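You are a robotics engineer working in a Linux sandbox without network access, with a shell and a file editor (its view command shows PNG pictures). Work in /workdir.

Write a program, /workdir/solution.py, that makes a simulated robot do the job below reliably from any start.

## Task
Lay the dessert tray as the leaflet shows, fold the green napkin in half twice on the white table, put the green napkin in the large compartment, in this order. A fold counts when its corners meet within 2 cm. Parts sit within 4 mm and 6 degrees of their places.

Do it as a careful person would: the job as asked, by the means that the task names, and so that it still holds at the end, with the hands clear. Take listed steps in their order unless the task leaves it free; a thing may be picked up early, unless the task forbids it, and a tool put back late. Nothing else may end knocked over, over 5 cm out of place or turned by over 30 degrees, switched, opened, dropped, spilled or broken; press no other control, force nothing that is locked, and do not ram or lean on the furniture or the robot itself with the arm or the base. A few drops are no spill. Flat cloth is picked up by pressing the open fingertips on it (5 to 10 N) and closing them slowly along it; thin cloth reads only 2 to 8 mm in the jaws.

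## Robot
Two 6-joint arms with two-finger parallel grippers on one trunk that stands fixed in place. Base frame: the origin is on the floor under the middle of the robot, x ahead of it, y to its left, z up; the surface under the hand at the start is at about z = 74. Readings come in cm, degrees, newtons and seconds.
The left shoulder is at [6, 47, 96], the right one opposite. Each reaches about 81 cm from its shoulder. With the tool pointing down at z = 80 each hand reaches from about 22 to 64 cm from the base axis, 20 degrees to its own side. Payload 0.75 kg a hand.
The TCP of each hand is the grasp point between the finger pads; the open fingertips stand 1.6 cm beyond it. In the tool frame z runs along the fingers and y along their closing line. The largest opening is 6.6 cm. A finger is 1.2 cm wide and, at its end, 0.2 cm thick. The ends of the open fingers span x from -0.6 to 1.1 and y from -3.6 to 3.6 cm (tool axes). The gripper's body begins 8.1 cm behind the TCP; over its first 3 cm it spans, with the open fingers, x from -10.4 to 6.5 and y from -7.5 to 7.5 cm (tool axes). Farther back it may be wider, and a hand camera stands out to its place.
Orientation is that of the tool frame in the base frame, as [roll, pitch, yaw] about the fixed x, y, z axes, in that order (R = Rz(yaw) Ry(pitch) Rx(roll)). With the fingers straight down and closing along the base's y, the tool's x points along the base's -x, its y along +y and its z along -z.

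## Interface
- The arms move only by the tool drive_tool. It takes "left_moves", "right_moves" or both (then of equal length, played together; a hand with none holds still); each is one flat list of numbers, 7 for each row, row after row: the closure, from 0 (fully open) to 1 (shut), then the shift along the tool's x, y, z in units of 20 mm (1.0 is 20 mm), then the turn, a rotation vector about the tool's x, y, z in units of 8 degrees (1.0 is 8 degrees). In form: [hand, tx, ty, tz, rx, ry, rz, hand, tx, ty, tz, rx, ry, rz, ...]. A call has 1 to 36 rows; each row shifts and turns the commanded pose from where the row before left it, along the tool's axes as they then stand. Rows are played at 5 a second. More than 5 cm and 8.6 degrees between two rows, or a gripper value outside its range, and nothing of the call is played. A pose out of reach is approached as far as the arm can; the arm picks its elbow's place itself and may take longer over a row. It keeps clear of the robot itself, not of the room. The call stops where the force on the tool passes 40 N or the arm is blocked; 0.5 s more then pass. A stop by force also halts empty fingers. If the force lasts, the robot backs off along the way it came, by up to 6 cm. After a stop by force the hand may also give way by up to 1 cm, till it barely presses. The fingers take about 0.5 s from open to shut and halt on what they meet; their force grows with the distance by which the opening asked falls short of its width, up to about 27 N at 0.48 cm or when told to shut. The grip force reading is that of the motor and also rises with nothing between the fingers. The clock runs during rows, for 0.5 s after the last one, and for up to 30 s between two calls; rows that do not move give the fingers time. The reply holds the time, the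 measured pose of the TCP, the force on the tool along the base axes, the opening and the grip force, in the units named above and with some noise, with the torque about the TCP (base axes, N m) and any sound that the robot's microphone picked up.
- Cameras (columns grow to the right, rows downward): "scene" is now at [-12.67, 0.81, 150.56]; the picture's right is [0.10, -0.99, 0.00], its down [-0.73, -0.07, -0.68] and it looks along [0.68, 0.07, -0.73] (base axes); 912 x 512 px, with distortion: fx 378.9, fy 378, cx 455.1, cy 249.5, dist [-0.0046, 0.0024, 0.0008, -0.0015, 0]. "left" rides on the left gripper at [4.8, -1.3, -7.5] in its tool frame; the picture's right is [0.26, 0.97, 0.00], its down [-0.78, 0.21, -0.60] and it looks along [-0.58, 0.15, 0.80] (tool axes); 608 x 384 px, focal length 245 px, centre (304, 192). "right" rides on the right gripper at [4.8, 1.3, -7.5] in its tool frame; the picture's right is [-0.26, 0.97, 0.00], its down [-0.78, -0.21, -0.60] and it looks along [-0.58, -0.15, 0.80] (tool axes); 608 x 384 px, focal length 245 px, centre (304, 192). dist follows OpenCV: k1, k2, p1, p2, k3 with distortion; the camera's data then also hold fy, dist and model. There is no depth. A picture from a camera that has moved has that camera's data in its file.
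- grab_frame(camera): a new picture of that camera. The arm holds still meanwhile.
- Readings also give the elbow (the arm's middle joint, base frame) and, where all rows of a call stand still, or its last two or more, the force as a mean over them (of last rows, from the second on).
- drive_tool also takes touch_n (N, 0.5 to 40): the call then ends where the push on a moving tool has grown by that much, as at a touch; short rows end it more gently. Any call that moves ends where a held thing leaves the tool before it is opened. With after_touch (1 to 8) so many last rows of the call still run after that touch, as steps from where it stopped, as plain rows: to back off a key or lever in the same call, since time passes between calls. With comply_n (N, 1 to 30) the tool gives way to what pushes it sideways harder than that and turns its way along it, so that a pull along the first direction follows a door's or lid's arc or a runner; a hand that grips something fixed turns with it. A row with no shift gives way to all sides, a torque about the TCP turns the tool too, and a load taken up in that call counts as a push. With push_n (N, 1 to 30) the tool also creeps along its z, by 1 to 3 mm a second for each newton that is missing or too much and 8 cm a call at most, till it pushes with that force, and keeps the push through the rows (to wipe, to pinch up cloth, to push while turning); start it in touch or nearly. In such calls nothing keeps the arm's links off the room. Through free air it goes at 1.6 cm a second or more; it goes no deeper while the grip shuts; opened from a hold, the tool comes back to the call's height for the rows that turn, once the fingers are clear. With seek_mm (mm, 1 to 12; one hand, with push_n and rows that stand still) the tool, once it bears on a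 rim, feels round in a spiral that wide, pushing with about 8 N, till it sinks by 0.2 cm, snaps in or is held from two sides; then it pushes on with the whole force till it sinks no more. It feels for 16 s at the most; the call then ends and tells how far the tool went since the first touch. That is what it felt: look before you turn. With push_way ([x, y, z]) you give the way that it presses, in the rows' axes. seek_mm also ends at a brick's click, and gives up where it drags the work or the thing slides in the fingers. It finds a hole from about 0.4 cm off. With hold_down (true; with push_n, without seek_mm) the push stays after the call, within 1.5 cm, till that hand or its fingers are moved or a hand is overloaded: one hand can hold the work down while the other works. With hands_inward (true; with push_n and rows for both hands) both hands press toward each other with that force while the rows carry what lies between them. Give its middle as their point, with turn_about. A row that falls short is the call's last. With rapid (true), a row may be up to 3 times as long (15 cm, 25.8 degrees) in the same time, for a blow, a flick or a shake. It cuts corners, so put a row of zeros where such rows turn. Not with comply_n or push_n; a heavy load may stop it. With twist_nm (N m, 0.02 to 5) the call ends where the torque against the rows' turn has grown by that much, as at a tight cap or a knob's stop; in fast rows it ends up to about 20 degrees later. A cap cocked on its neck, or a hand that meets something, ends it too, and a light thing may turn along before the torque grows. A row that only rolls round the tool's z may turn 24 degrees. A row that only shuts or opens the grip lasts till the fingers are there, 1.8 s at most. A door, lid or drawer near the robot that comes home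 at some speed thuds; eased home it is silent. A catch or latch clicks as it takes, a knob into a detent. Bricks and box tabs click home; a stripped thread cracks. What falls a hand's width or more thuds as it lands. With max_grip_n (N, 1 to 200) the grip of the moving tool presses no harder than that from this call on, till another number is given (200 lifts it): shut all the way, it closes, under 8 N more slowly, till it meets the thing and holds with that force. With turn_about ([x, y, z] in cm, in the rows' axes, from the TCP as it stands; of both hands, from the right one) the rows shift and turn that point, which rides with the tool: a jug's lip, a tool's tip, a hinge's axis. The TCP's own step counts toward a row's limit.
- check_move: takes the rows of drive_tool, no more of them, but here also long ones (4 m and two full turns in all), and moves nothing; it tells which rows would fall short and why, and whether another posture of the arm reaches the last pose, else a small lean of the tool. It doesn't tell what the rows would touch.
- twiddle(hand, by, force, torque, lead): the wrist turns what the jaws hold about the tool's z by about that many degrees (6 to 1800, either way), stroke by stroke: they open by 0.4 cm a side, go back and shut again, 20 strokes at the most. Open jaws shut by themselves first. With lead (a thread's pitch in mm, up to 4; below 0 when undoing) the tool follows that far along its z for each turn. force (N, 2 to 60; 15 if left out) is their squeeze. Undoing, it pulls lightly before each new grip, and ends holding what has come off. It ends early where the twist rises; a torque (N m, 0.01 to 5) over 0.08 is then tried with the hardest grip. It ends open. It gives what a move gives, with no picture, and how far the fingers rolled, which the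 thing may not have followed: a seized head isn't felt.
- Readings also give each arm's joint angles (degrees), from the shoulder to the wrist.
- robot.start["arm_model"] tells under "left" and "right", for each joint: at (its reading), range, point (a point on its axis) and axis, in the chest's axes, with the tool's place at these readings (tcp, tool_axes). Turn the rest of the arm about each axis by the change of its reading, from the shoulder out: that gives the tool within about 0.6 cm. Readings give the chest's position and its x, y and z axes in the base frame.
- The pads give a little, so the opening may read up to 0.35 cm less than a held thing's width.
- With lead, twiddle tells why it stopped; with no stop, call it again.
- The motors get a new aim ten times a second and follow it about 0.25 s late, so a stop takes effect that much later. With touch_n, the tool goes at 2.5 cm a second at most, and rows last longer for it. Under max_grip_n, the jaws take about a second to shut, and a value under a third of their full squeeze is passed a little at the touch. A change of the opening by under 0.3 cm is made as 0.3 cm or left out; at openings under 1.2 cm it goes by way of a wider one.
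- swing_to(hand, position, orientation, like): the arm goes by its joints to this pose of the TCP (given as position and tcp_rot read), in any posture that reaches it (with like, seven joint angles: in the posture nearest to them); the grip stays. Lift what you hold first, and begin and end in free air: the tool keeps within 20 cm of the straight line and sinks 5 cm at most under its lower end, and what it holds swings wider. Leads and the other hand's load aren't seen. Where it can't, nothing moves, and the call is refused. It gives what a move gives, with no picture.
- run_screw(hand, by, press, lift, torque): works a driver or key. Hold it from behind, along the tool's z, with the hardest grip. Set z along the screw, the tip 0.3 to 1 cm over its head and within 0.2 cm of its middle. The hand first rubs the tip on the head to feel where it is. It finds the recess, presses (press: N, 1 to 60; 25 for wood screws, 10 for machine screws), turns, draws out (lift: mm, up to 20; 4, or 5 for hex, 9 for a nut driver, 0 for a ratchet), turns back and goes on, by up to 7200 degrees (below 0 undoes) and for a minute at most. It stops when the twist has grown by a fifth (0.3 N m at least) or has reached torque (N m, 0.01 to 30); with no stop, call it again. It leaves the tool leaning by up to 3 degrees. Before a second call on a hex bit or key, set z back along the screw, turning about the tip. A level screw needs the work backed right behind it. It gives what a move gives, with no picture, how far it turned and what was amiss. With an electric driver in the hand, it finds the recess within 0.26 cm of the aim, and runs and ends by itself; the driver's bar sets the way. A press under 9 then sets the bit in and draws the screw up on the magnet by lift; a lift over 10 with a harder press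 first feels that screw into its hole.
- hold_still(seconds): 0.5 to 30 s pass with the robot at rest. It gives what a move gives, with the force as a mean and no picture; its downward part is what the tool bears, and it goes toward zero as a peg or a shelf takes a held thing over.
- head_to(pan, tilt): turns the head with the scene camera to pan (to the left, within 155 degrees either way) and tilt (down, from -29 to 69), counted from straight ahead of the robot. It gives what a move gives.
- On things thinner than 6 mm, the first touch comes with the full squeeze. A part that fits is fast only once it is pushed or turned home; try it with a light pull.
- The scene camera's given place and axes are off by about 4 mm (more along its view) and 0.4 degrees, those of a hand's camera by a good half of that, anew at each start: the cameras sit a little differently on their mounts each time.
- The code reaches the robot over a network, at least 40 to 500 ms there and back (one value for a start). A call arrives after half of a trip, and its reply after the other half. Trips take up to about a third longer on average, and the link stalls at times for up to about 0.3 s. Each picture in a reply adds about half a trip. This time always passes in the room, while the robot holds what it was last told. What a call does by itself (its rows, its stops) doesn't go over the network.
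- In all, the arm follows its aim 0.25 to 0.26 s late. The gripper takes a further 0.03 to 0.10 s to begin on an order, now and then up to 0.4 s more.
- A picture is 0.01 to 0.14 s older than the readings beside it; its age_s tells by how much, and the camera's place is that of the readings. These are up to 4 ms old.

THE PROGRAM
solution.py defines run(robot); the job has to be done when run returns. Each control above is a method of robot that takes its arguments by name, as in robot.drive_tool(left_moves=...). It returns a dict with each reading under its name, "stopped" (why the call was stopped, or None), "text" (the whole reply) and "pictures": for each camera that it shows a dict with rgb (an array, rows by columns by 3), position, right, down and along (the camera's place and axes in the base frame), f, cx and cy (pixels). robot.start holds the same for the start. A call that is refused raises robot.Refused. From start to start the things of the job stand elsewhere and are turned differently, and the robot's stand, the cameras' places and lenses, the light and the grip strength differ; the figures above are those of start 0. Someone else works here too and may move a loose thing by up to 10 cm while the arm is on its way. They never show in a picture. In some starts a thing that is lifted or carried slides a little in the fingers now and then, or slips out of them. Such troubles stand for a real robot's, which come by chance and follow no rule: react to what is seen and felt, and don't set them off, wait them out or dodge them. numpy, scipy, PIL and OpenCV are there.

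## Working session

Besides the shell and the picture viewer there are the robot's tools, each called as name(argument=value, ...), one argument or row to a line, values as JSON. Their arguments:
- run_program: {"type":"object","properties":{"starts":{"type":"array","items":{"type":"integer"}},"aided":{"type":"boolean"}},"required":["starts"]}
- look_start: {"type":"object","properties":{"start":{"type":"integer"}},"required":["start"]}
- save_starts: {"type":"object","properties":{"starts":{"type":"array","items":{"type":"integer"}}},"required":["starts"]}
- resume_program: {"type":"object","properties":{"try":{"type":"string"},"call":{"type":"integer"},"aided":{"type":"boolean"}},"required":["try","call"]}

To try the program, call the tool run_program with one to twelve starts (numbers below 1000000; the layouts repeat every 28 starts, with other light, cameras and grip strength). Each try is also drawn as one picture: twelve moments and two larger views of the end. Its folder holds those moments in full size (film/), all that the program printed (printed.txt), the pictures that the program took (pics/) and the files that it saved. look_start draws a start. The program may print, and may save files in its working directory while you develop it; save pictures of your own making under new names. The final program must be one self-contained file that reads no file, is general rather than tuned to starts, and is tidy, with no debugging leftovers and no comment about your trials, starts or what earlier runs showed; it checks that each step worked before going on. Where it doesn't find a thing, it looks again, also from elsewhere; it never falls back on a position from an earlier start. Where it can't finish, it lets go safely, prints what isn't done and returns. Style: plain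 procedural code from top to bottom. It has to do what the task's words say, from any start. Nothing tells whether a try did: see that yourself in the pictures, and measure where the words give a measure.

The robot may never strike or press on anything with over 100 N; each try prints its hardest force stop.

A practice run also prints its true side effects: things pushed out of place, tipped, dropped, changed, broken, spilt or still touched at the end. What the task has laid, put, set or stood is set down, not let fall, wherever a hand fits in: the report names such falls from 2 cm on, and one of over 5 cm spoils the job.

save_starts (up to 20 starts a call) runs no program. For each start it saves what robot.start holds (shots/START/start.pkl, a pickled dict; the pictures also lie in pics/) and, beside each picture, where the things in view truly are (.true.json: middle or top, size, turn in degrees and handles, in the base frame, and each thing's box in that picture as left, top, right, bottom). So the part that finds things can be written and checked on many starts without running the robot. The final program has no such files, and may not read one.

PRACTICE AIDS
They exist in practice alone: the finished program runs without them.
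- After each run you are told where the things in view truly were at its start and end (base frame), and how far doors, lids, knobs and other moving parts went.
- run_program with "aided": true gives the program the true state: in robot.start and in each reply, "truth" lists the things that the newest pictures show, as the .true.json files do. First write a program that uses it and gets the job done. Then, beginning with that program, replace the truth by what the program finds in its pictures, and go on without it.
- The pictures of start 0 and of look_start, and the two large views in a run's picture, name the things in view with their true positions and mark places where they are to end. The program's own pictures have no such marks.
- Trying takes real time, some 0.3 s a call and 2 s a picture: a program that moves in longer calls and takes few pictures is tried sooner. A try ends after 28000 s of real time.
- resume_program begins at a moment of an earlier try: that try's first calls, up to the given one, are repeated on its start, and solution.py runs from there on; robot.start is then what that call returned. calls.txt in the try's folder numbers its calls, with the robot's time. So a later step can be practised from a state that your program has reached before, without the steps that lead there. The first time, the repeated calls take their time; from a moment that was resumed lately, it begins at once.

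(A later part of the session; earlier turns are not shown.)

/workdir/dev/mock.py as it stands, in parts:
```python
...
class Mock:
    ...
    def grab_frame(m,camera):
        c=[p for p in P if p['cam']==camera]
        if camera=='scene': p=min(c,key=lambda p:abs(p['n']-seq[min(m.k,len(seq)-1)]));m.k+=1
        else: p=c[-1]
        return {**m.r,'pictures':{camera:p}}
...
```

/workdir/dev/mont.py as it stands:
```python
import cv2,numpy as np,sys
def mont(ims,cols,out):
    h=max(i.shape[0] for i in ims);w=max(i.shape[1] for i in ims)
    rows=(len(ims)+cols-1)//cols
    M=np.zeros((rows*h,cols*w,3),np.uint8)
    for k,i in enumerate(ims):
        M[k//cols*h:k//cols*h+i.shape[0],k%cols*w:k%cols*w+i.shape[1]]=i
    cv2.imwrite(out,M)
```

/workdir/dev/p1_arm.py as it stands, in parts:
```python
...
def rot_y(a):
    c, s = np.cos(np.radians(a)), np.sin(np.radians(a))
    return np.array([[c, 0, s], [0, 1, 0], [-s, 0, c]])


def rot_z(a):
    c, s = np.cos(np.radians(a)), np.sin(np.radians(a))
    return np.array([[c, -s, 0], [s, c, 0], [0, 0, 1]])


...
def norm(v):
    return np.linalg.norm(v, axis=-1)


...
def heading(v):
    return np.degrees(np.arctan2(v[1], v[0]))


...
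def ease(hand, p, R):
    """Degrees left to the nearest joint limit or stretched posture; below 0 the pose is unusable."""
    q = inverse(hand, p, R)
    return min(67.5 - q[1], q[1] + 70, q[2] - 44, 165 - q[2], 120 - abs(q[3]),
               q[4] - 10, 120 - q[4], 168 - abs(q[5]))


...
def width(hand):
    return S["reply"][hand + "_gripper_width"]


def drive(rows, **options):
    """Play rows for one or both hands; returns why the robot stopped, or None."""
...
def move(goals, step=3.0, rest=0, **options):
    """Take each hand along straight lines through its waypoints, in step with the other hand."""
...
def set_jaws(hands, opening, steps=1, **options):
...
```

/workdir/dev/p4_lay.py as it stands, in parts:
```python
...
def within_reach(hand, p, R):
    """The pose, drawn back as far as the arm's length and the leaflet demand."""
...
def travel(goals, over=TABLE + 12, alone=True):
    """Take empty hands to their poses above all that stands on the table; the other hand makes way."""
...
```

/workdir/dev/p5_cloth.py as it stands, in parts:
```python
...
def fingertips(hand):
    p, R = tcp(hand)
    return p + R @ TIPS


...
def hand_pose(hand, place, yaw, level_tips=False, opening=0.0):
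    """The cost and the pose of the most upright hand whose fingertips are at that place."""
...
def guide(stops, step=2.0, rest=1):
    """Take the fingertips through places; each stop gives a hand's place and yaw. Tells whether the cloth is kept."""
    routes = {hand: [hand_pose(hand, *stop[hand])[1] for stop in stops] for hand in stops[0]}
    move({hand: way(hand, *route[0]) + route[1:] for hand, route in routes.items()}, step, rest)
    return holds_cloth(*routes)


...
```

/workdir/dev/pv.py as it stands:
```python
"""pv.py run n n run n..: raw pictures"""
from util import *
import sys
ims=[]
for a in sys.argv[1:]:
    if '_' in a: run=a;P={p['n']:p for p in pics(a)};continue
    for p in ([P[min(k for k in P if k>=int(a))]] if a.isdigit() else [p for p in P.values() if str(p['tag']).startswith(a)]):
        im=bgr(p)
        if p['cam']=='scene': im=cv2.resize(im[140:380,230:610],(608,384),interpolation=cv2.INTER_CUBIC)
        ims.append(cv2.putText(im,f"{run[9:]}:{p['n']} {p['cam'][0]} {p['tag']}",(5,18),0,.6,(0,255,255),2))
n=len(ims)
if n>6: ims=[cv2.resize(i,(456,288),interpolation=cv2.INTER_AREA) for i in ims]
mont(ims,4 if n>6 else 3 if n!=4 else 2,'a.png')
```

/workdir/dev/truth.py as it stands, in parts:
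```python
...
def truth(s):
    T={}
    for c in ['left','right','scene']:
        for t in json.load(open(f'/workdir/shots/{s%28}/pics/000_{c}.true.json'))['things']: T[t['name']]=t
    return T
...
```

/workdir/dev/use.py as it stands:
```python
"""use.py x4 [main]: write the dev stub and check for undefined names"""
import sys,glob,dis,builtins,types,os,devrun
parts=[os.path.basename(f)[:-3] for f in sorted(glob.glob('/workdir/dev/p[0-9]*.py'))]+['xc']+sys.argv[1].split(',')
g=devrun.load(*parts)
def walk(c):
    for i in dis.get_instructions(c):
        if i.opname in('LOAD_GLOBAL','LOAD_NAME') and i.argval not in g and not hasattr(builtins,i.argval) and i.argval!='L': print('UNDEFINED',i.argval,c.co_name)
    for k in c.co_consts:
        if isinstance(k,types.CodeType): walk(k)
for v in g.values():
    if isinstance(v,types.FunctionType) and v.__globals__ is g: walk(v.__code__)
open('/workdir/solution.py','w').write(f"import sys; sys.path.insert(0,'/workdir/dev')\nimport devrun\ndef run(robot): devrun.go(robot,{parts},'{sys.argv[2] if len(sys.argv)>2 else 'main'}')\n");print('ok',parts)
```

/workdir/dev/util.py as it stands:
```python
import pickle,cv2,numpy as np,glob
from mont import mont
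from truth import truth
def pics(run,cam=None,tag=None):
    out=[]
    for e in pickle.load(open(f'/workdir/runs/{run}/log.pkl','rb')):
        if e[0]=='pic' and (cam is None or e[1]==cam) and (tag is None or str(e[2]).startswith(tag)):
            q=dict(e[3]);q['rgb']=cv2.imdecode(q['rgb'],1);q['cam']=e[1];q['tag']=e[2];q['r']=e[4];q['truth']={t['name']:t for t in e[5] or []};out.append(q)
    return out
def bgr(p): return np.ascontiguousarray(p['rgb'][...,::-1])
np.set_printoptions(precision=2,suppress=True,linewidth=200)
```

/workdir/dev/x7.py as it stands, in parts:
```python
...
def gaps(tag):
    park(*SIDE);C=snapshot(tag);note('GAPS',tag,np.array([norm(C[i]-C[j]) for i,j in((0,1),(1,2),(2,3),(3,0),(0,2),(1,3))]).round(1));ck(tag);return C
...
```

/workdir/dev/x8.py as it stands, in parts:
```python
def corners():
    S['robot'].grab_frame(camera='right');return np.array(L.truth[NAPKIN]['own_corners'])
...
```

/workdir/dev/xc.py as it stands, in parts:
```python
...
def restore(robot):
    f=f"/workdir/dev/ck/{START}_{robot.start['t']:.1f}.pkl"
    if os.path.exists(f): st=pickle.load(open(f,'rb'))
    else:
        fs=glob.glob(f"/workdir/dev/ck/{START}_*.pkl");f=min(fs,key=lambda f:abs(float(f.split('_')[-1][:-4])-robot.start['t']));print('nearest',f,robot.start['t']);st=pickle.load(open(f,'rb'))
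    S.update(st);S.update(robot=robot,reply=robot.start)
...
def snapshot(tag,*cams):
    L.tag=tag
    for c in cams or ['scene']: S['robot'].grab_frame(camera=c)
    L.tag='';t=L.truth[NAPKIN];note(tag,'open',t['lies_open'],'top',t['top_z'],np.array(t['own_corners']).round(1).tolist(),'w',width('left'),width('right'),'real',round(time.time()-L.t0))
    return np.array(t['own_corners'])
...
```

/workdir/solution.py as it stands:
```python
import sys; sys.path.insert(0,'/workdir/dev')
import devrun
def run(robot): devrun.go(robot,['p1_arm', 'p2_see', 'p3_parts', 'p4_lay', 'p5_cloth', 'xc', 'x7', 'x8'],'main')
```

View /workdir/dev/a.png

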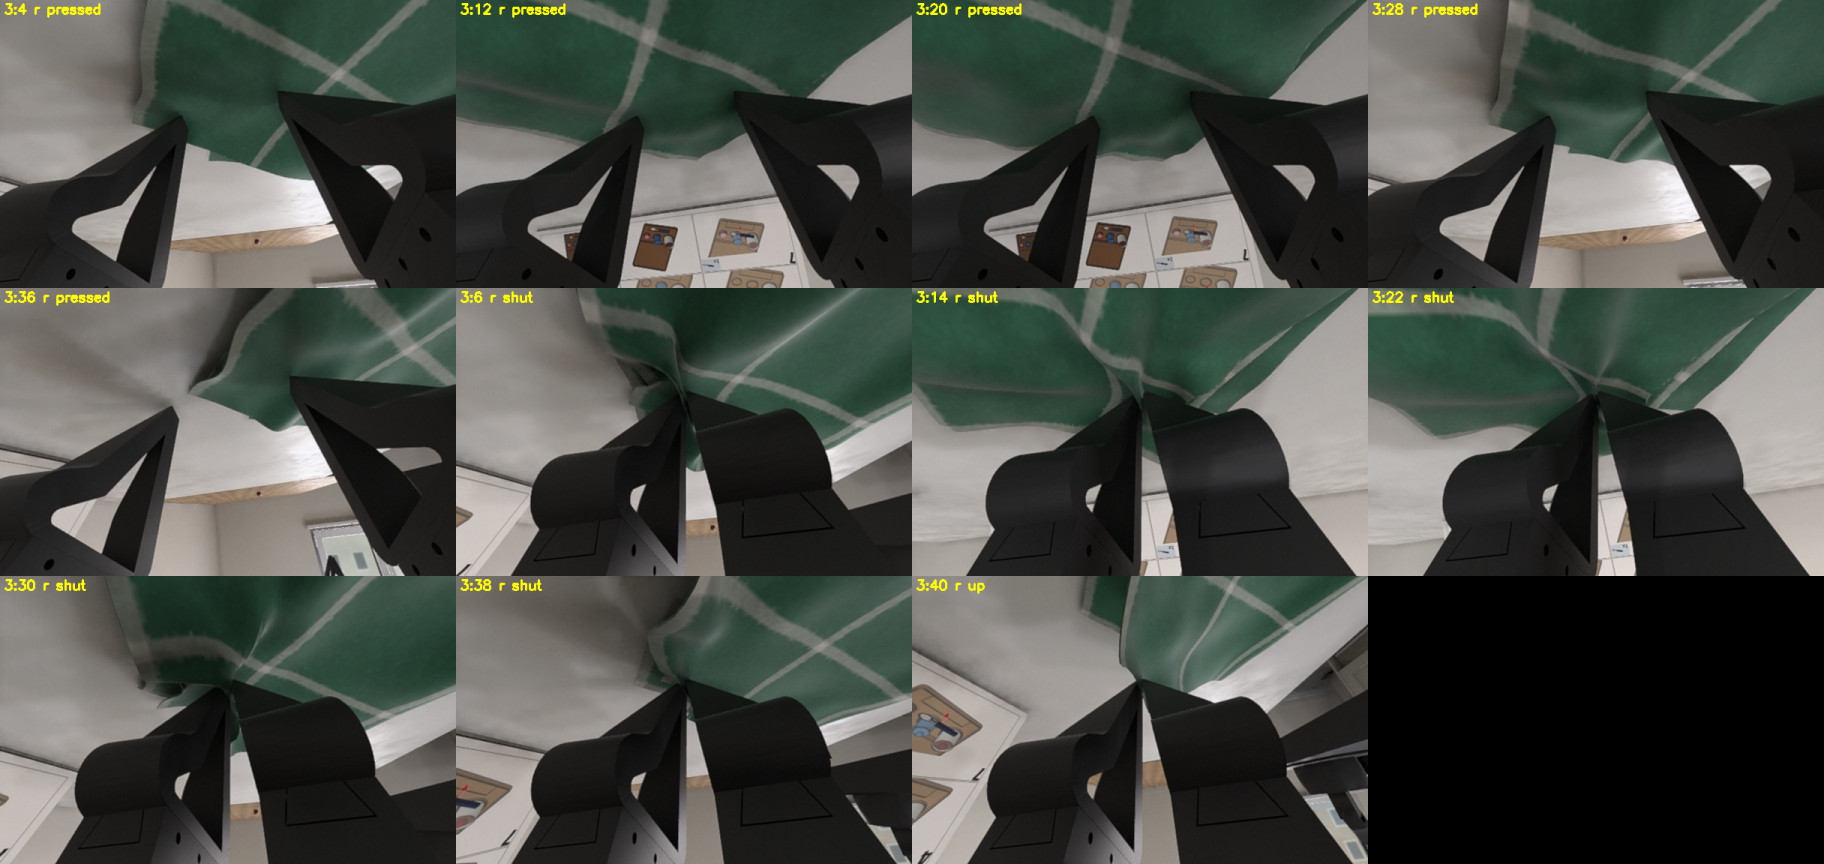

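```bash
cd /workdir/dev; cat >> x8.py <<'E'
def gather(hand,pin,inward,depth=0.3,opening=6.6,n=8):
    """one tip pins the cloth at pin, the other sweeps in along inward"""
    w=rot_z(inward)[:,0]
    c,(p,R)=min((hand_pose(hand,at(pin,TABLE)-opening/2*w,inward+s,True,OPENING) for s in(90,-90)),key=lambda o:o[0])
    S['closure'][hand]=1-opening/OPENING
    travel({hand:within_reach(hand,p+6*UP,R)},alone=False)
    move({hand:[(p+0.8*UP,R)]},step=1.5,rest=1);f0=S['reply'][hand+'_force'][2]
    move({hand:[(p-depth*UP,R)]},step=0.5,rest=1);f1=S['reply'][hand+'_force'][2]
    L.tag='pressed';C0=corners()
    drive({hand:[np.r_[c,opening/2/n*w@R/2,0,0,0] for c in np.linspace(S['closure'][hand],1,n+1)[1:]]+[[1,0,0,0,0,0,0]]});S['closure'][hand]=1
    L.tag='shut';C1=corners();yaw=heading(-R[:,0])
    note('GATHER',c,int(yaw),'lean',int(np.degrees(np.arcsin(-R[2,0]))),'f',f1-f0,'tips',fingertips(hand)-at(pin,TABLE),'moved',norm(C1-C0).round(1),'w',width(hand))
    return yaw
def up_and_down(pin,inward,yaw,length):
    o=rot_z(inward)[:2,0];k=length/16
    guide([{'right':(at(pin+a*k*o,TABLE+z*k),yaw)} for a,z in((0,2),(1.5,7),(5,12),(11,16),(16,20))],1.5,4);snapshot('chang','scene','right')
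    guide([{'right':(at(pin+a*k*o,TABLE+z*k),yaw)} for a,z in((19,17.5),(16,15.5),(10,13.5),(5,10),(1,5.5),(-2,1.2))],1.5);snapshot('cdown','scene','right')
    set_jaws(['right'],2.5,2);p,R=tcp('right');move({'right':[(p+6*UP,R)]},step=1.2);gaps('carried')
def main(robot):
    restore(robot)
    inward=-33;pin=np.array([34.4,2.4])+4*rot_z(inward)[:2,0]
    up_and_down(pin,inward,gather('right',pin,inward),15)
E
python use.py x7,x8
```

```text
ok ['p1_arm', 'p2_see', 'p3_parts', 'p4_lay', 'p5_cloth', 'xc', 'x7', 'x8']
```

resume_program(
  try="022_start3",
  call=118,
  aided=true,
)

```text
start 3: the program ran to its end; ended at 330 s after 17 calls; force stops 0; side effects: none; picture: runs/025_start3/film.png
truly, at the start (base frame, cm): dessert tray middle [44.5, -46.2, 75.0], turned -172.0 degrees; mousse glass middle [37.2, -13.5, 77.2], turned -76.0 degrees; cherry middle [57.5, 0.5, 75.0], turned -68.0 degrees; cream jug middle [52.5, -15.9, 76.5], turned -86.0 degrees; jug lid middle [45.6, -8.8, 75.3], turned -26.0 degrees; macaron middle [54.4, -5.7, 75.0], turned -67.0 degrees; small spoon middle [35.8, -2.4, 74.5], turned 69.0 degrees; green napkin middle [51.3, 13.0, 76.2], its own corners [[56.7, 10.4, 74.1], [50.6, 3.6, 74.6], [45.9, 7.7, 76.0], [56.3, 22.3, 74.1]], 21% lying open; white table top [57.5, -5.0, 74.0], turned -90.0 degrees; large compartment top [45.5, -53.4, 74.5], turned -172.0 degrees
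truly, at the end (base frame, cm): dessert tray middle [44.3, -46.0, 75.0], turned -172.0 degrees; mousse glass middle [50.0, -36.6, 77.8], turned -100.0 degrees; cherry middle [47.4, 81.6, 75.0], turned -5.0 degrees; cream jug middle [42.8, -37.8, 77.6], turned -109.0 degrees; jug lid middle [50.0, -30.8, 76.1], turned -50.0 degrees; macaron middle [36.1, -38.6, 75.6], turned -92.0 degrees; small spoon middle [44.3, -30.4, 76.0], turned 37.0 degrees; green napkin middle [39.9, -2.0, 74.8], its own corners [[50.6, -1.2, 74.4], [50.9, -2.0, 75.0], [47.0, -0.7, 74.1], [49.9, -0.7, 74.6]], 25% lying open; white table top [57.5, -5.0, 74.0], turned -90.0 degrees; large compartment top [45.4, -53.1, 74.5], turned -172.0 degrees
```

```bash
cd /workdir/dev; cat ../runs/025_start3/out.txt; python pv.py 025_start3 pressed shut chang cdown carried
```

```text
6 GATHER 0.92 57 lean 20 f 3.7 tips [0.06 0.71 0.2 ] moved [1.8 1.3 1.7 1.6] w 0.27
9 chang open 0.1 top 96.3 [[52.8, -5.4, 78.4], [55.2, -5.6, 78.5], [49.6, -3.3, 79.0], [52.4, -4.5, 78.8]] w 2.0 0.27 real 60
12 cdown open 0.23 top 79.3 [[50.5, -1.2, 74.4], [50.8, -2.0, 75.1], [46.9, -0.7, 74.1], [49.8, -0.6, 74.6]] w 2.0 0.27 real 85
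16 carried open 0.25 top 77.1 [[50.6, -1.2, 74.4], [50.9, -2.0, 75.0], [47.0, -0.7, 74.1], [49.9, -0.7, 74.6]] w 2.0 2.46 real 119
16 GAPS carried [1.  4.2 2.9 0.9 3.6 1.7]
17 CHECKPOINT carried 330.4
real 120
```

View /workdir/dev/a.png

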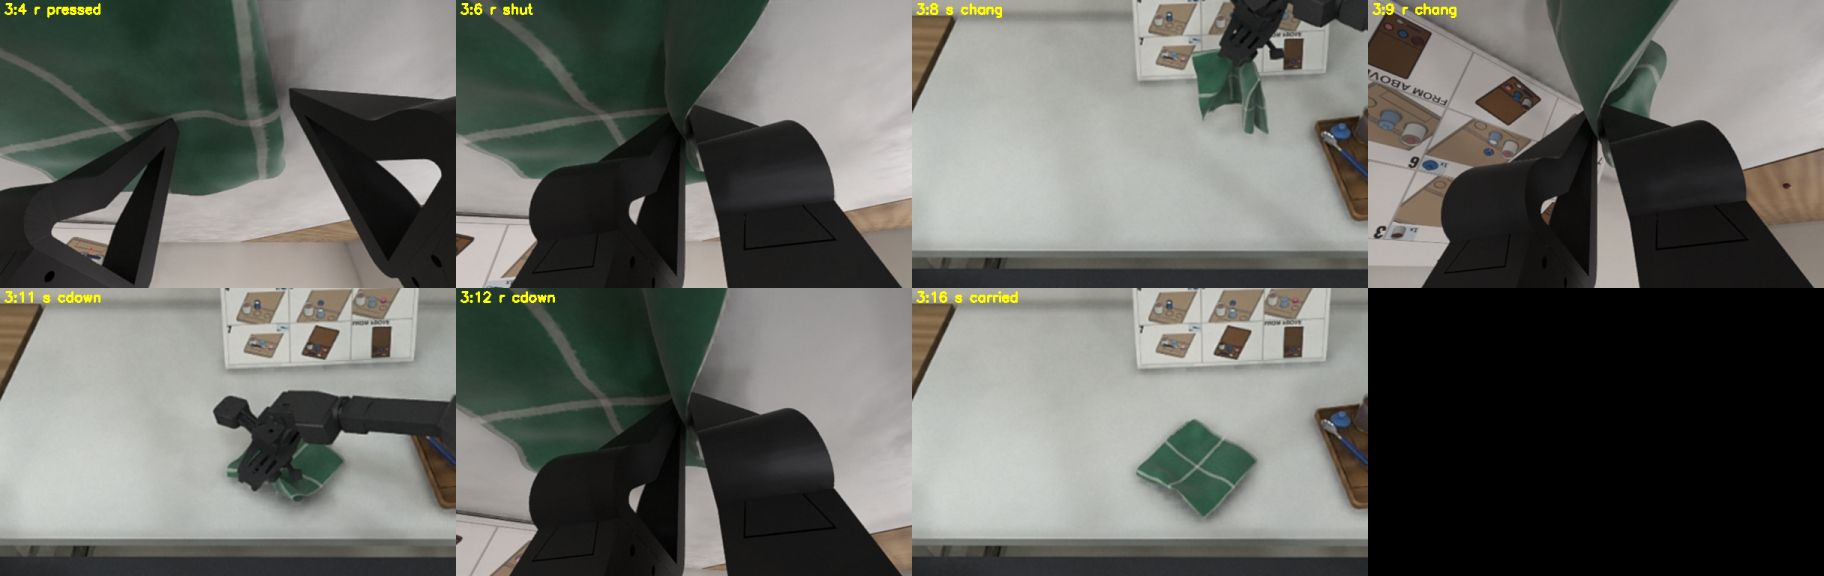

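```bash
cd /workdir/dev; cat >> x8.py <<'E'
def rel(inward):
    C=corners();F=rot_z(inward);D=(C-fingertips('right')*[1,1,0])@F;note('   along',D[:,0].round(1),'aside',D[:,1].round(1),'z',(D[:,2]-TABLE).round(1))
def main(robot):
    restore(robot)
    inward=-33;pin=np.array([34.4,2.4])+4*rot_z(inward)[:2,0]
    yaw=gather('right',pin,inward);o=rot_z(inward)[:2,0];L.tag='';rel(inward)
    guide([{'right':(at(pin+a*o,TABLE+z),yaw)} for a,z in((0,2),(1.5,7),(5,12),(10,15),(14,19))],1.5,1)
    inward=-60;yaw=30;o=rot_z(inward)[:2,0];pin=np.array([42,-3])
    guide([{'right':(at(pin+a*o,TABLE+z),yaw)} for a,z in((18,17),)],1.5,3);rel(inward)
    for a,z in((15,14.5),(12,13.5),(9,12.5),(5,9.5),(1,5),(-2,1.2),(-4,1.2),(-6,1.2),(-9,1.2),(-12,1.2),(-16,1.2)):
        guide([{'right':(at(pin+a*o,TABLE+z),yaw)}],1.5,0);rel(inward)
    set_jaws(['right'],2.5,2);p,R=tcp('right');move({'right':[(p+6*UP,R)]},step=1.2);rel(inward);gaps('carried')
E
python use.py x7,x8
```

```text
ok ['p1_arm', 'p2_see', 'p3_parts', 'p4_lay', 'p5_cloth', 'xc', 'x7', 'x8']
```

resume_program(
  try="022_start3",
  call=118,
  aided=true,
)

```text
start 3: the program ran to its end; ended at 341 s after 38 calls; force stops 0; side effects: none; picture: runs/026_start3/film.png
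truly, at the start (base frame, cm): dessert tray middle [44.5, -46.2, 75.0], turned -172.0 degrees; mousse glass middle [37.2, -13.5, 77.2], turned -76.0 degrees; cherry middle [57.5, 0.5, 75.0], turned -68.0 degrees; cream jug middle [52.5, -15.9, 76.5], turned -86.0 degrees; jug lid middle [45.6, -8.8, 75.3], turned -26.0 degrees; macaron middle [54.4, -5.7, 75.0], turned -67.0 degrees; small spoon middle [35.8, -2.4, 74.5], turned 69.0 degrees; green napkin middle [51.3, 13.0, 76.2], its own corners [[56.7, 10.4, 74.1], [50.6, 3.6, 74.6], [45.9, 7.7, 76.0], [56.3, 22.3, 74.1]], 21% lying open; white table top [57.5, -5.0, 74.0], turned -90.0 degrees; large compartment top [45.5, -53.4, 74.5], turned -172.0 degrees
truly, at the end (base frame, cm): dessert tray middle [44.3, -46.0, 75.0], turned -172.0 degrees; mousse glass middle [50.0, -36.6, 77.8], turned -100.0 degrees; cherry middle [47.4, 81.6, 75.0], turned -5.0 degrees; cream jug middle [42.8, -37.8, 77.6], turned -109.0 degrees; jug lid middle [50.0, -30.8, 76.1], turned -50.0 degrees; macaron middle [36.1, -38.6, 75.6], turned -92.0 degrees; small spoon middle [44.3, -30.4, 76.0], turned 37.0 degrees; green napkin middle [36.7, 6.5, 74.7], its own corners [[46.8, 2.9, 74.1], [46.7, 2.3, 74.5], [42.8, 5.0, 74.1], [46.5, 2.9, 74.1]], 26% lying open; white table top [57.5, -5.0, 74.0], turned -90.0 degrees; large compartment top [45.4, -53.1, 74.5], turned -172.0 degrees
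```

```bash
cd /workdir/dev; cat ../runs/026_start3/out.txt; python pv.py 026_start3 10 12 14 16 18 20 22 26 30 32 35 37
```

```text
6 GATHER 0.92 57 lean 20 f 3.6 tips [-0.01  0.68  0.18] moved [1.9 1.7 2.  1.8] w 0.27
7    along [14.1 14.5  9.5 12.7] aside [5.8 4.9 9.3 5.7] z [0.1 0.1 0.1 0.1]
10    along [ 0.1  1.6 -4.3 -0.2] aside [2.7 3.5 2.7 2.9] z [2.1 2.1 2.7 2.2]
12    along [-0.1  1.2 -4.4 -0.5] aside [2.6 3.5 2.7 2.8] z [0.1 0.1 0.6 0.1]
14    along [ 2.6  3.8 -3.1  2.2] aside [3.5 4.2 2.3 3.1] z [0.  0.1 0.1 0.1]
16    along [ 5.5  7.2 -0.2  4.5] aside [3.7 4.5 2.1 3.8] z [0.  0.4 0.1 0.1]
18    along [ 9.6 10.3  4.2  8.8] aside [5.1 4.6 1.8 4.8] z [0.1 0.1 0.2 0.1]
20    along [12.7 13.3  8.  12. ] aside [5.3 4.7 2.7 4.9] z [0.1 0.1 0.1 0.1]
22    along [14.2 14.4  9.7 13.7] aside [5.4 4.8 3.  4.9] z [0.1 0.3 0.1 0.1]
24    along [13.8 14.2  9.6 13.6] aside [6.2 5.7 3.6 5.8] z [0.1 0.3 0.1 0.1]
26    along [13.8 14.2  9.7 13.6] aside [6.3 5.9 3.8 6. ] z [0.1 0.3 0.1 0.1]
28    along [13.7 14.   9.7 13.5] aside [6.6 6.1 4.  6.2] z [0.1 0.3 0.1 0.1]
30    along [13.7 14.   9.7 13.5] aside [6.5 6.  4.  6.2] z [0.1 0.3 0.1 0.1]
32    along [13.2 13.7  9.5 13.1] aside [7.2 6.8 4.8 7. ] z [0.1 0.5 0.1 0.1]
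35    along [13.4 13.9  9.6 13.3] aside [7.2 6.8 4.8 7. ] z [0.1 0.5 0.1 0.1]
37 carried open 0.26 top 77.0 [[46.8, 2.9, 74.1], [46.7, 2.3, 74.5], [42.8, 5.0, 74.1], [46.5, 2.9, 74.1]] w 2.0 2.46 real 195
37 GAPS carried [0.7 4.8 4.3 0.3 4.5 0.7]
38 CHECKPOINT carried 340.9
real 197
```

View /workdir/dev/a.png

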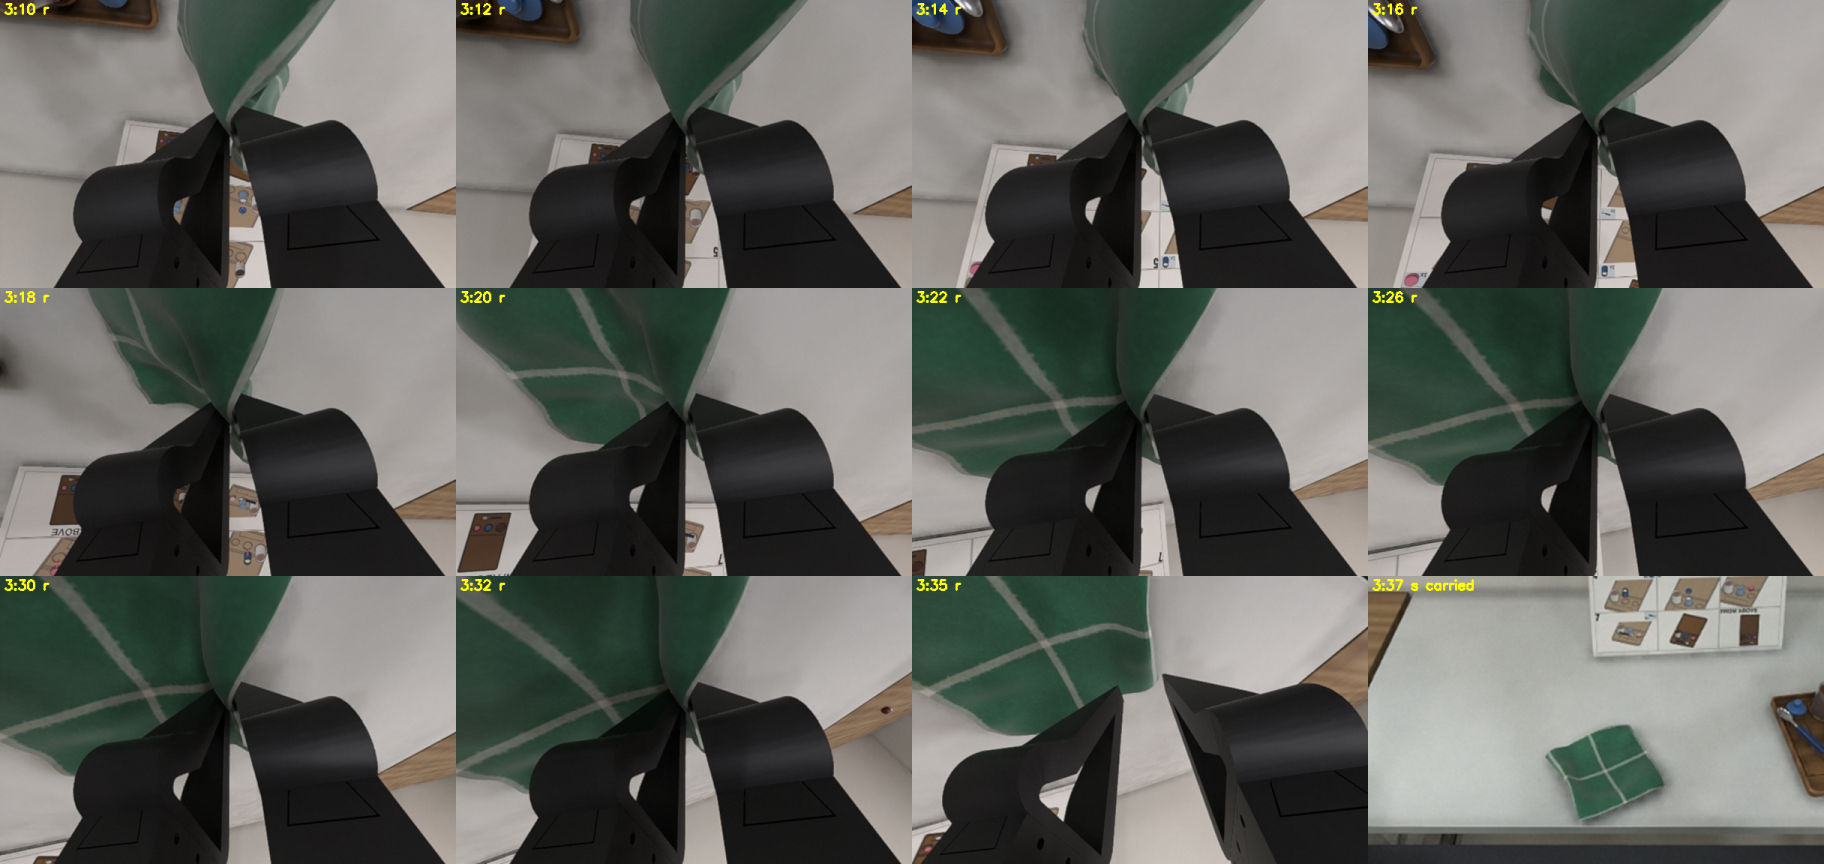

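```bash
cd /workdir/dev; cat >> x8.py <<'E'
def rolled(place,yaw,inward,roll):
    p,R=hand_pose('right',place,yaw)[1];Q=rot_z(inward)@rot_y(-roll)@rot_z(-inward)@R
    return place-Q@TIPS,Q
def main(robot):
    restore(robot)
    inward=-33;pin=np.array([34.4,2.4])+4*rot_z(inward)[:2,0]
    yaw=gather('right',pin,inward);o=rot_z(inward)[:2,0];L.tag='';rel(inward)
    guide([{'right':(at(pin+a*o,TABLE+z),yaw)} for a,z in((0,2),(1.5,7),(5,12),(10,15),(14,19))],1.5,1)
    inward=-40;yaw=50;o=rot_z(inward)[:2,0];pin=np.array([33,4])
    base=[(20,17),(17,14.5),(14,13.5),(11,12.5),(7,9.5),(3,5),(0,1.2)]
    long=[(27,17),(26,15.2),(22,14.1),(16,13.3),(11,12),(6,9),(2,5),(0,1.2)]
    short=[(21,17),(21,15),(19,13.8),(11,13),(6,10),(2,5.5),(0,1.2)]
    for name,path,roll,step,dz in (('long',long,0,1.5,0),('short',short,0,1.5,0),('roll',base,45,1.5,0),('fast',base,0,4.5,0),('low',long,0,1.5,-1.2),('high',short,0,1.5,1.2),('base',base,0,1.5,0)):
        P=[rolled(at(pin+a*o,TABLE+z+dz*z/14),yaw,inward,roll) for a,z in path]
        move({'right':[P[3],P[0]]},step=2.5,rest=3);note(name,min(ease('right',*q) for q in P));rel(inward);L.tag='h'+name;S['robot'].grab_frame(camera='scene')
        move({'right':P[1:]},step=step,rest=1);L.tag='';rel(inward)
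E
python use.py x7,x8
```

```text
ok ['p1_arm', 'p2_see', 'p3_parts', 'p4_lay', 'p5_cloth', 'xc', 'x7', 'x8']
```

resume_program(
  try="022_start3",
  call=118,
  aided=true,
)

```text
start 3: the program ran to its end; ended at 374 s after 43 calls; force stops 0; side effects: dt napkin is still touched; picture: runs/027_start3/film.png
truly, at the start (base frame, cm): dessert tray middle [44.5, -46.2, 75.0], turned -172.0 degrees; mousse glass middle [37.2, -13.5, 77.2], turned -76.0 degrees; cherry middle [57.5, 0.5, 75.0], turned -68.0 degrees; cream jug middle [52.5, -15.9, 76.5], turned -86.0 degrees; jug lid middle [45.6, -8.8, 75.3], turned -26.0 degrees; macaron middle [54.4, -5.7, 75.0], turned -67.0 degrees; small spoon middle [35.8, -2.4, 74.5], turned 69.0 degrees; green napkin middle [51.3, 13.0, 76.2], its own corners [[56.7, 10.4, 74.1], [50.6, 3.6, 74.6], [45.9, 7.7, 76.0], [56.3, 22.3, 74.1]], 21% lying open; white table top [57.5, -5.0, 74.0], turned -90.0 degrees; large compartment top [45.5, -53.4, 74.5], turned -172.0 degrees
truly, at the end (base frame, cm): dessert tray middle [44.3, -46.0, 75.0], turned -172.0 degrees; mousse glass middle [50.0, -36.6, 77.8], turned -100.0 degrees; cherry middle [47.4, 81.6, 75.0], turned -5.0 degrees; macaron middle [36.1, -38.6, 75.6], turned -92.0 degrees; small spoon middle [44.3, -30.4, 76.0], turned 37.0 degrees; green napkin middle [36.5, -0.2, 74.7], its own corners [[47.8, -0.4, 74.1], [43.9, -4.8, 75.1], [46.2, 1.5, 74.1], [47.4, 1.0, 74.1]], 22% lying open; white table top [57.5, -5.0, 74.0], turned -90.0 degrees; dessert tray leaflet middle [76.5, -10.0, 87.3], turned -87.0 degrees
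```

```bash
cd /workdir/dev; cat ../runs/027_start3/out.txt; python pv.py 027_start3 h
```

```text
6 GATHER 0.92 57 lean 20 f 2.9 tips [-0.03  1.04  0.59] moved [2.7 2.  2.6 2.6] w 0.27
7    along [14.  13.7 10.2 13. ] aside [4.  3.6 8.2 4.2] z [0.1 0.3 0.1 0.1]
9 long 19.87
10    along [ 1.   2.8 -3.  -0.7] aside [5.7 1.6 5.5 6. ] z [2.3 2.7 2.7 2.9]
13    along [14.4 14.2 11.6 13. ] aside [5.7 1.1 8.3 6.4] z [0.1 0.4 0.1 0.1]
14 short 20.31
15    along [ 0.6  3.2 -2.3  0. ] aside [5.1 1.1 5.8 6.2] z [2.  2.7 2.5 2.8]
18    along [14.  13.8 11.2 12.2] aside [5.9 1.2 8.1 6.6] z [0.1 0.3 0.1 0.2]
19 roll -0.3
20    along [5.9 4.9 0.5 1.7] aside [5.5 0.9 4.  5.4] z [3.4 3.8 1.9 2.8]
23    along [14.7 14.6 12.9 12.7] aside [6.8 1.2 5.  8. ] z [0.1 1.4 0.1 0.1]
24 fast 20.23
25    along [ 0.8  2.5 -1.9 -1. ] aside [5.9 0.7 4.  7.1] z [2.2 2.8 2.8 3.2]
28    along [13.6 14.1 10.6 11.7] aside [6.9 0.8 5.5 7.7] z [0.1 0.8 0.1 0.7]
29 low 19.48
30    along [ 0.2  3.  -2.1 -1.4] aside [5.5 0.4 3.8 6.7] z [0.1 1.1 1.2 1.1]
33    along [14.1 13.9 11.6 12.7] aside [6.  0.  7.  6.9] z [0.1 1.  0.1 0.1]
34 high 20.44
35    along [ 0.4  3.3 -1.9 -0.3] aside [5.2 0.4 4.7 6.7] z [3.5 4.5 4.2 4.3]
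38    along [12.8 12.8  9.5 11.3] aside [ 5.8 -0.1  4.6  6.4] z [0.1 1.3 0.  0.2]
39 base 20.23
40    along [ 0.3  3.2 -1.6 -0.4] aside [5.5 0.6 4.  6.7] z [1.9 2.9 2.9 2.7]
43    along [13.9 13.8 11.5 12.7] aside [6.3 0.4 6.7 7.1] z [0.1 1.1 0.1 0.1]
real 336
```

View /workdir/dev/a.png

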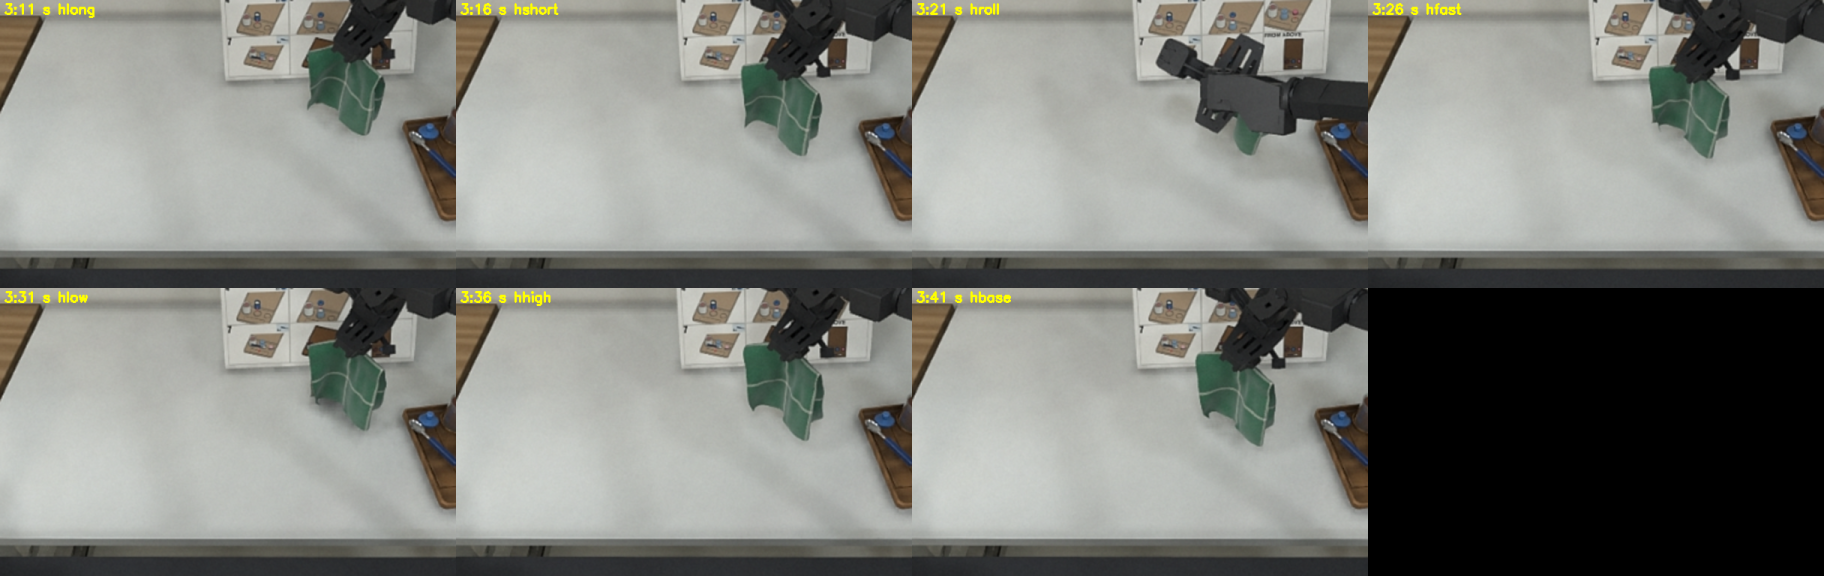

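```bash
cd /workdir/dev; cat truth.py util.py off.py; python - <<'E'
from truth import *
import numpy as np
T=truth(0)
for k,v in T.items(): print(k,v)
E
```

```text
import json,pickle,numpy as np
def truth(s):
    T={}
    for c in ['left','right','scene']:
        for t in json.load(open(f'/workdir/shots/{s%28}/pics/000_{c}.true.json'))['things']: T[t['name']]=t
    return T
if __name__=='__main__':
  for s in range(28):
    T=truth(s);o=[]
    for n in ['mousse glass','cherry','cream jug','jug lid','macaron','small spoon']:
        if n not in T: o.append('--');continue
        c=np.array(T[n]['centre'][:2]);o.append(f"{n.split()[-1][:3]} {np.linalg.norm(c-[6,47]):.0f}/{np.linalg.norm(c-[6,-47]):.0f}")
    t=T['dessert tray'];a=np.radians(t['yaw']);v=np.array([-np.sin(a),np.cos(a)]);c=np.array(t['centre'][:2])
    print(s,' '.join(o),'| tray',c,t['yaw'],'spoonplace %.0f comp %.0f'%(np.linalg.norm(c-14*v-[6,-47]),np.linalg.norm(c+7.2*v-[6,-47])),T.get('white table',{}).get('top'),T.get('dessert tray leaflet',{}).get('centre'))
import pickle,cv2,numpy as np,glob
from mont import mont
from truth import truth
def pics(run,cam=None,tag=None):
    out=[]
    for e in pickle.load(open(f'/workdir/runs/{run}/log.pkl','rb')):
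        if e[0]=='pic' and (cam is None or e[1]==cam) and (tag is None or str(e[2]).startswith(tag)):
            q=dict(e[3]);q['rgb']=cv2.imdecode(q['rgb'],1);q['cam']=e[1];q['tag']=e[2];q['r']=e[4];q['truth']={t['name']:t for t in e[5] or []};out.append(q)
    return out
def bgr(p): return np.ascontiguousarray(p['rgb'][...,::-1])
np.set_printoptions(precision=2,suppress=True,linewidth=200)
"""offline helpers"""
import devrun,types,os
from util import *
G=devrun.load(*[p for p in ['p1_arm','p2_see','p3_parts','p4_lay','p5_cloth','p6_run'] if os.path.exists(f'/workdir/dev/{p}.py')]);globals().update({k:v for k,v in G.items() if not k.startswith('__')})
def start(s):
    d=pickle.load(open(f'/workdir/shots/{s}/start.pkl','rb'));begin(types.SimpleNamespace(start=d));return d
def prep(p,restore=False):
    if restore: S.update(pickle.loads(p['S']))
    S['reply']=p['r'];return prepare(p['cam'],p)
dessert tray {'name': 'dessert tray', 'centre': [49.9, -26.4, 75.0], 'size': [22.6, 37.0, 2.0], 'yaw': -95.0, 'tilt': 0, 'foot_top_z': [74.0, 76.0], 'box': [542, 228, 649, 359]}
mousse glass {'name': 'mousse glass', 'centre': [43.3, 8.3, 77.2], 'size': [5.6, 5.6, 6.4], 'yaw': 62.0, 'tilt': 0, 'foot_top_z': [74.0, 80.4], 'box': [439, 271, 463, 304]}
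cherry {'name': 'cherry', 'centre': [34.7, 3.6, 75.0], 'size': [2.3, 2.3, 2.0], 'yaw': -52.0, 'tilt': 0, 'foot_top_z': [74.0, 76.0], 'box': [462, 320, 472, 330]}
cream jug {'name': 'cream jug', 'centre': [46.9, -6.0, 76.5], 'size': [4.2, 4.2, 5.0], 'yaw': -125.0, 'tilt': 0, 'foot_top_z': [74.0, 79.0], 'box': [501, 271, 520, 295]}
jug lid {'name': 'jug lid', 'centre': [55.7, -5.9, 75.3], 'size': [3.8, 3.8, 2.7], 'yaw': -72.0, 'tilt': 0, 'foot_top_z': [74.0, 76.7], 'box': [501, 254, 516, 267]}
macaron {'name': 'macaron', 'centre': [55.5, 1.4, 75.0], 'size': [3.4, 3.4, 2.0], 'yaw': -144.0, 'tilt': 0, 'foot_top_z': [74.0, 75.9], 'box': [476, 253, 488, 265]}
small spoon {'name': 'small spoon', 'centre': [28.4, 12.0, 74.5], 'size': [12.1, 2.4, 1.1], 'yaw': 133.0, 'tilt': 0, 'foot_top_z': [74.0, 75.1], 'box': [403, 331, 449, 364]}
green napkin {'name': 'green napkin', 'centre': [46.1, 29.7, 76.3], 'corners': [[37.6, 36.0, 74.1], [46.9, 21.0, 74.1], [52.0, 20.3, 77.1], [45.2, 42.9, 74.5]], 'top_z': 80.8, 'own_corners': [[51.5, 28.7, 74.1], [48.9, 20.3, 74.1], [41.5, 24.0, 74.1], [47.7, 41.0, 74.1]], 'lies_open': 0.21, 'box': [311, 251, 410, 306]}
white table {'name': 'white table', 'top': [52.5, 10.0, 74.0], 'size': [122.0, 62.6], 'yaw': -90.0}
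large compartment {'name': 'large compartment', 'top': [57.1, -27.1, 74.5], 'size': [21.2, 21.0], 'yaw': -95.0}
dessert tray leaflet {'name': 'dessert tray leaflet', 'centre': [71.9, 15.4, 87.3], 'size': [42.0, 19.3, 26.5], 'yaw': -86.0, 'tilt': 0, 'foot_top_z': [74.0, 100.5], 'box': [356, 127, 517, 241]}
```

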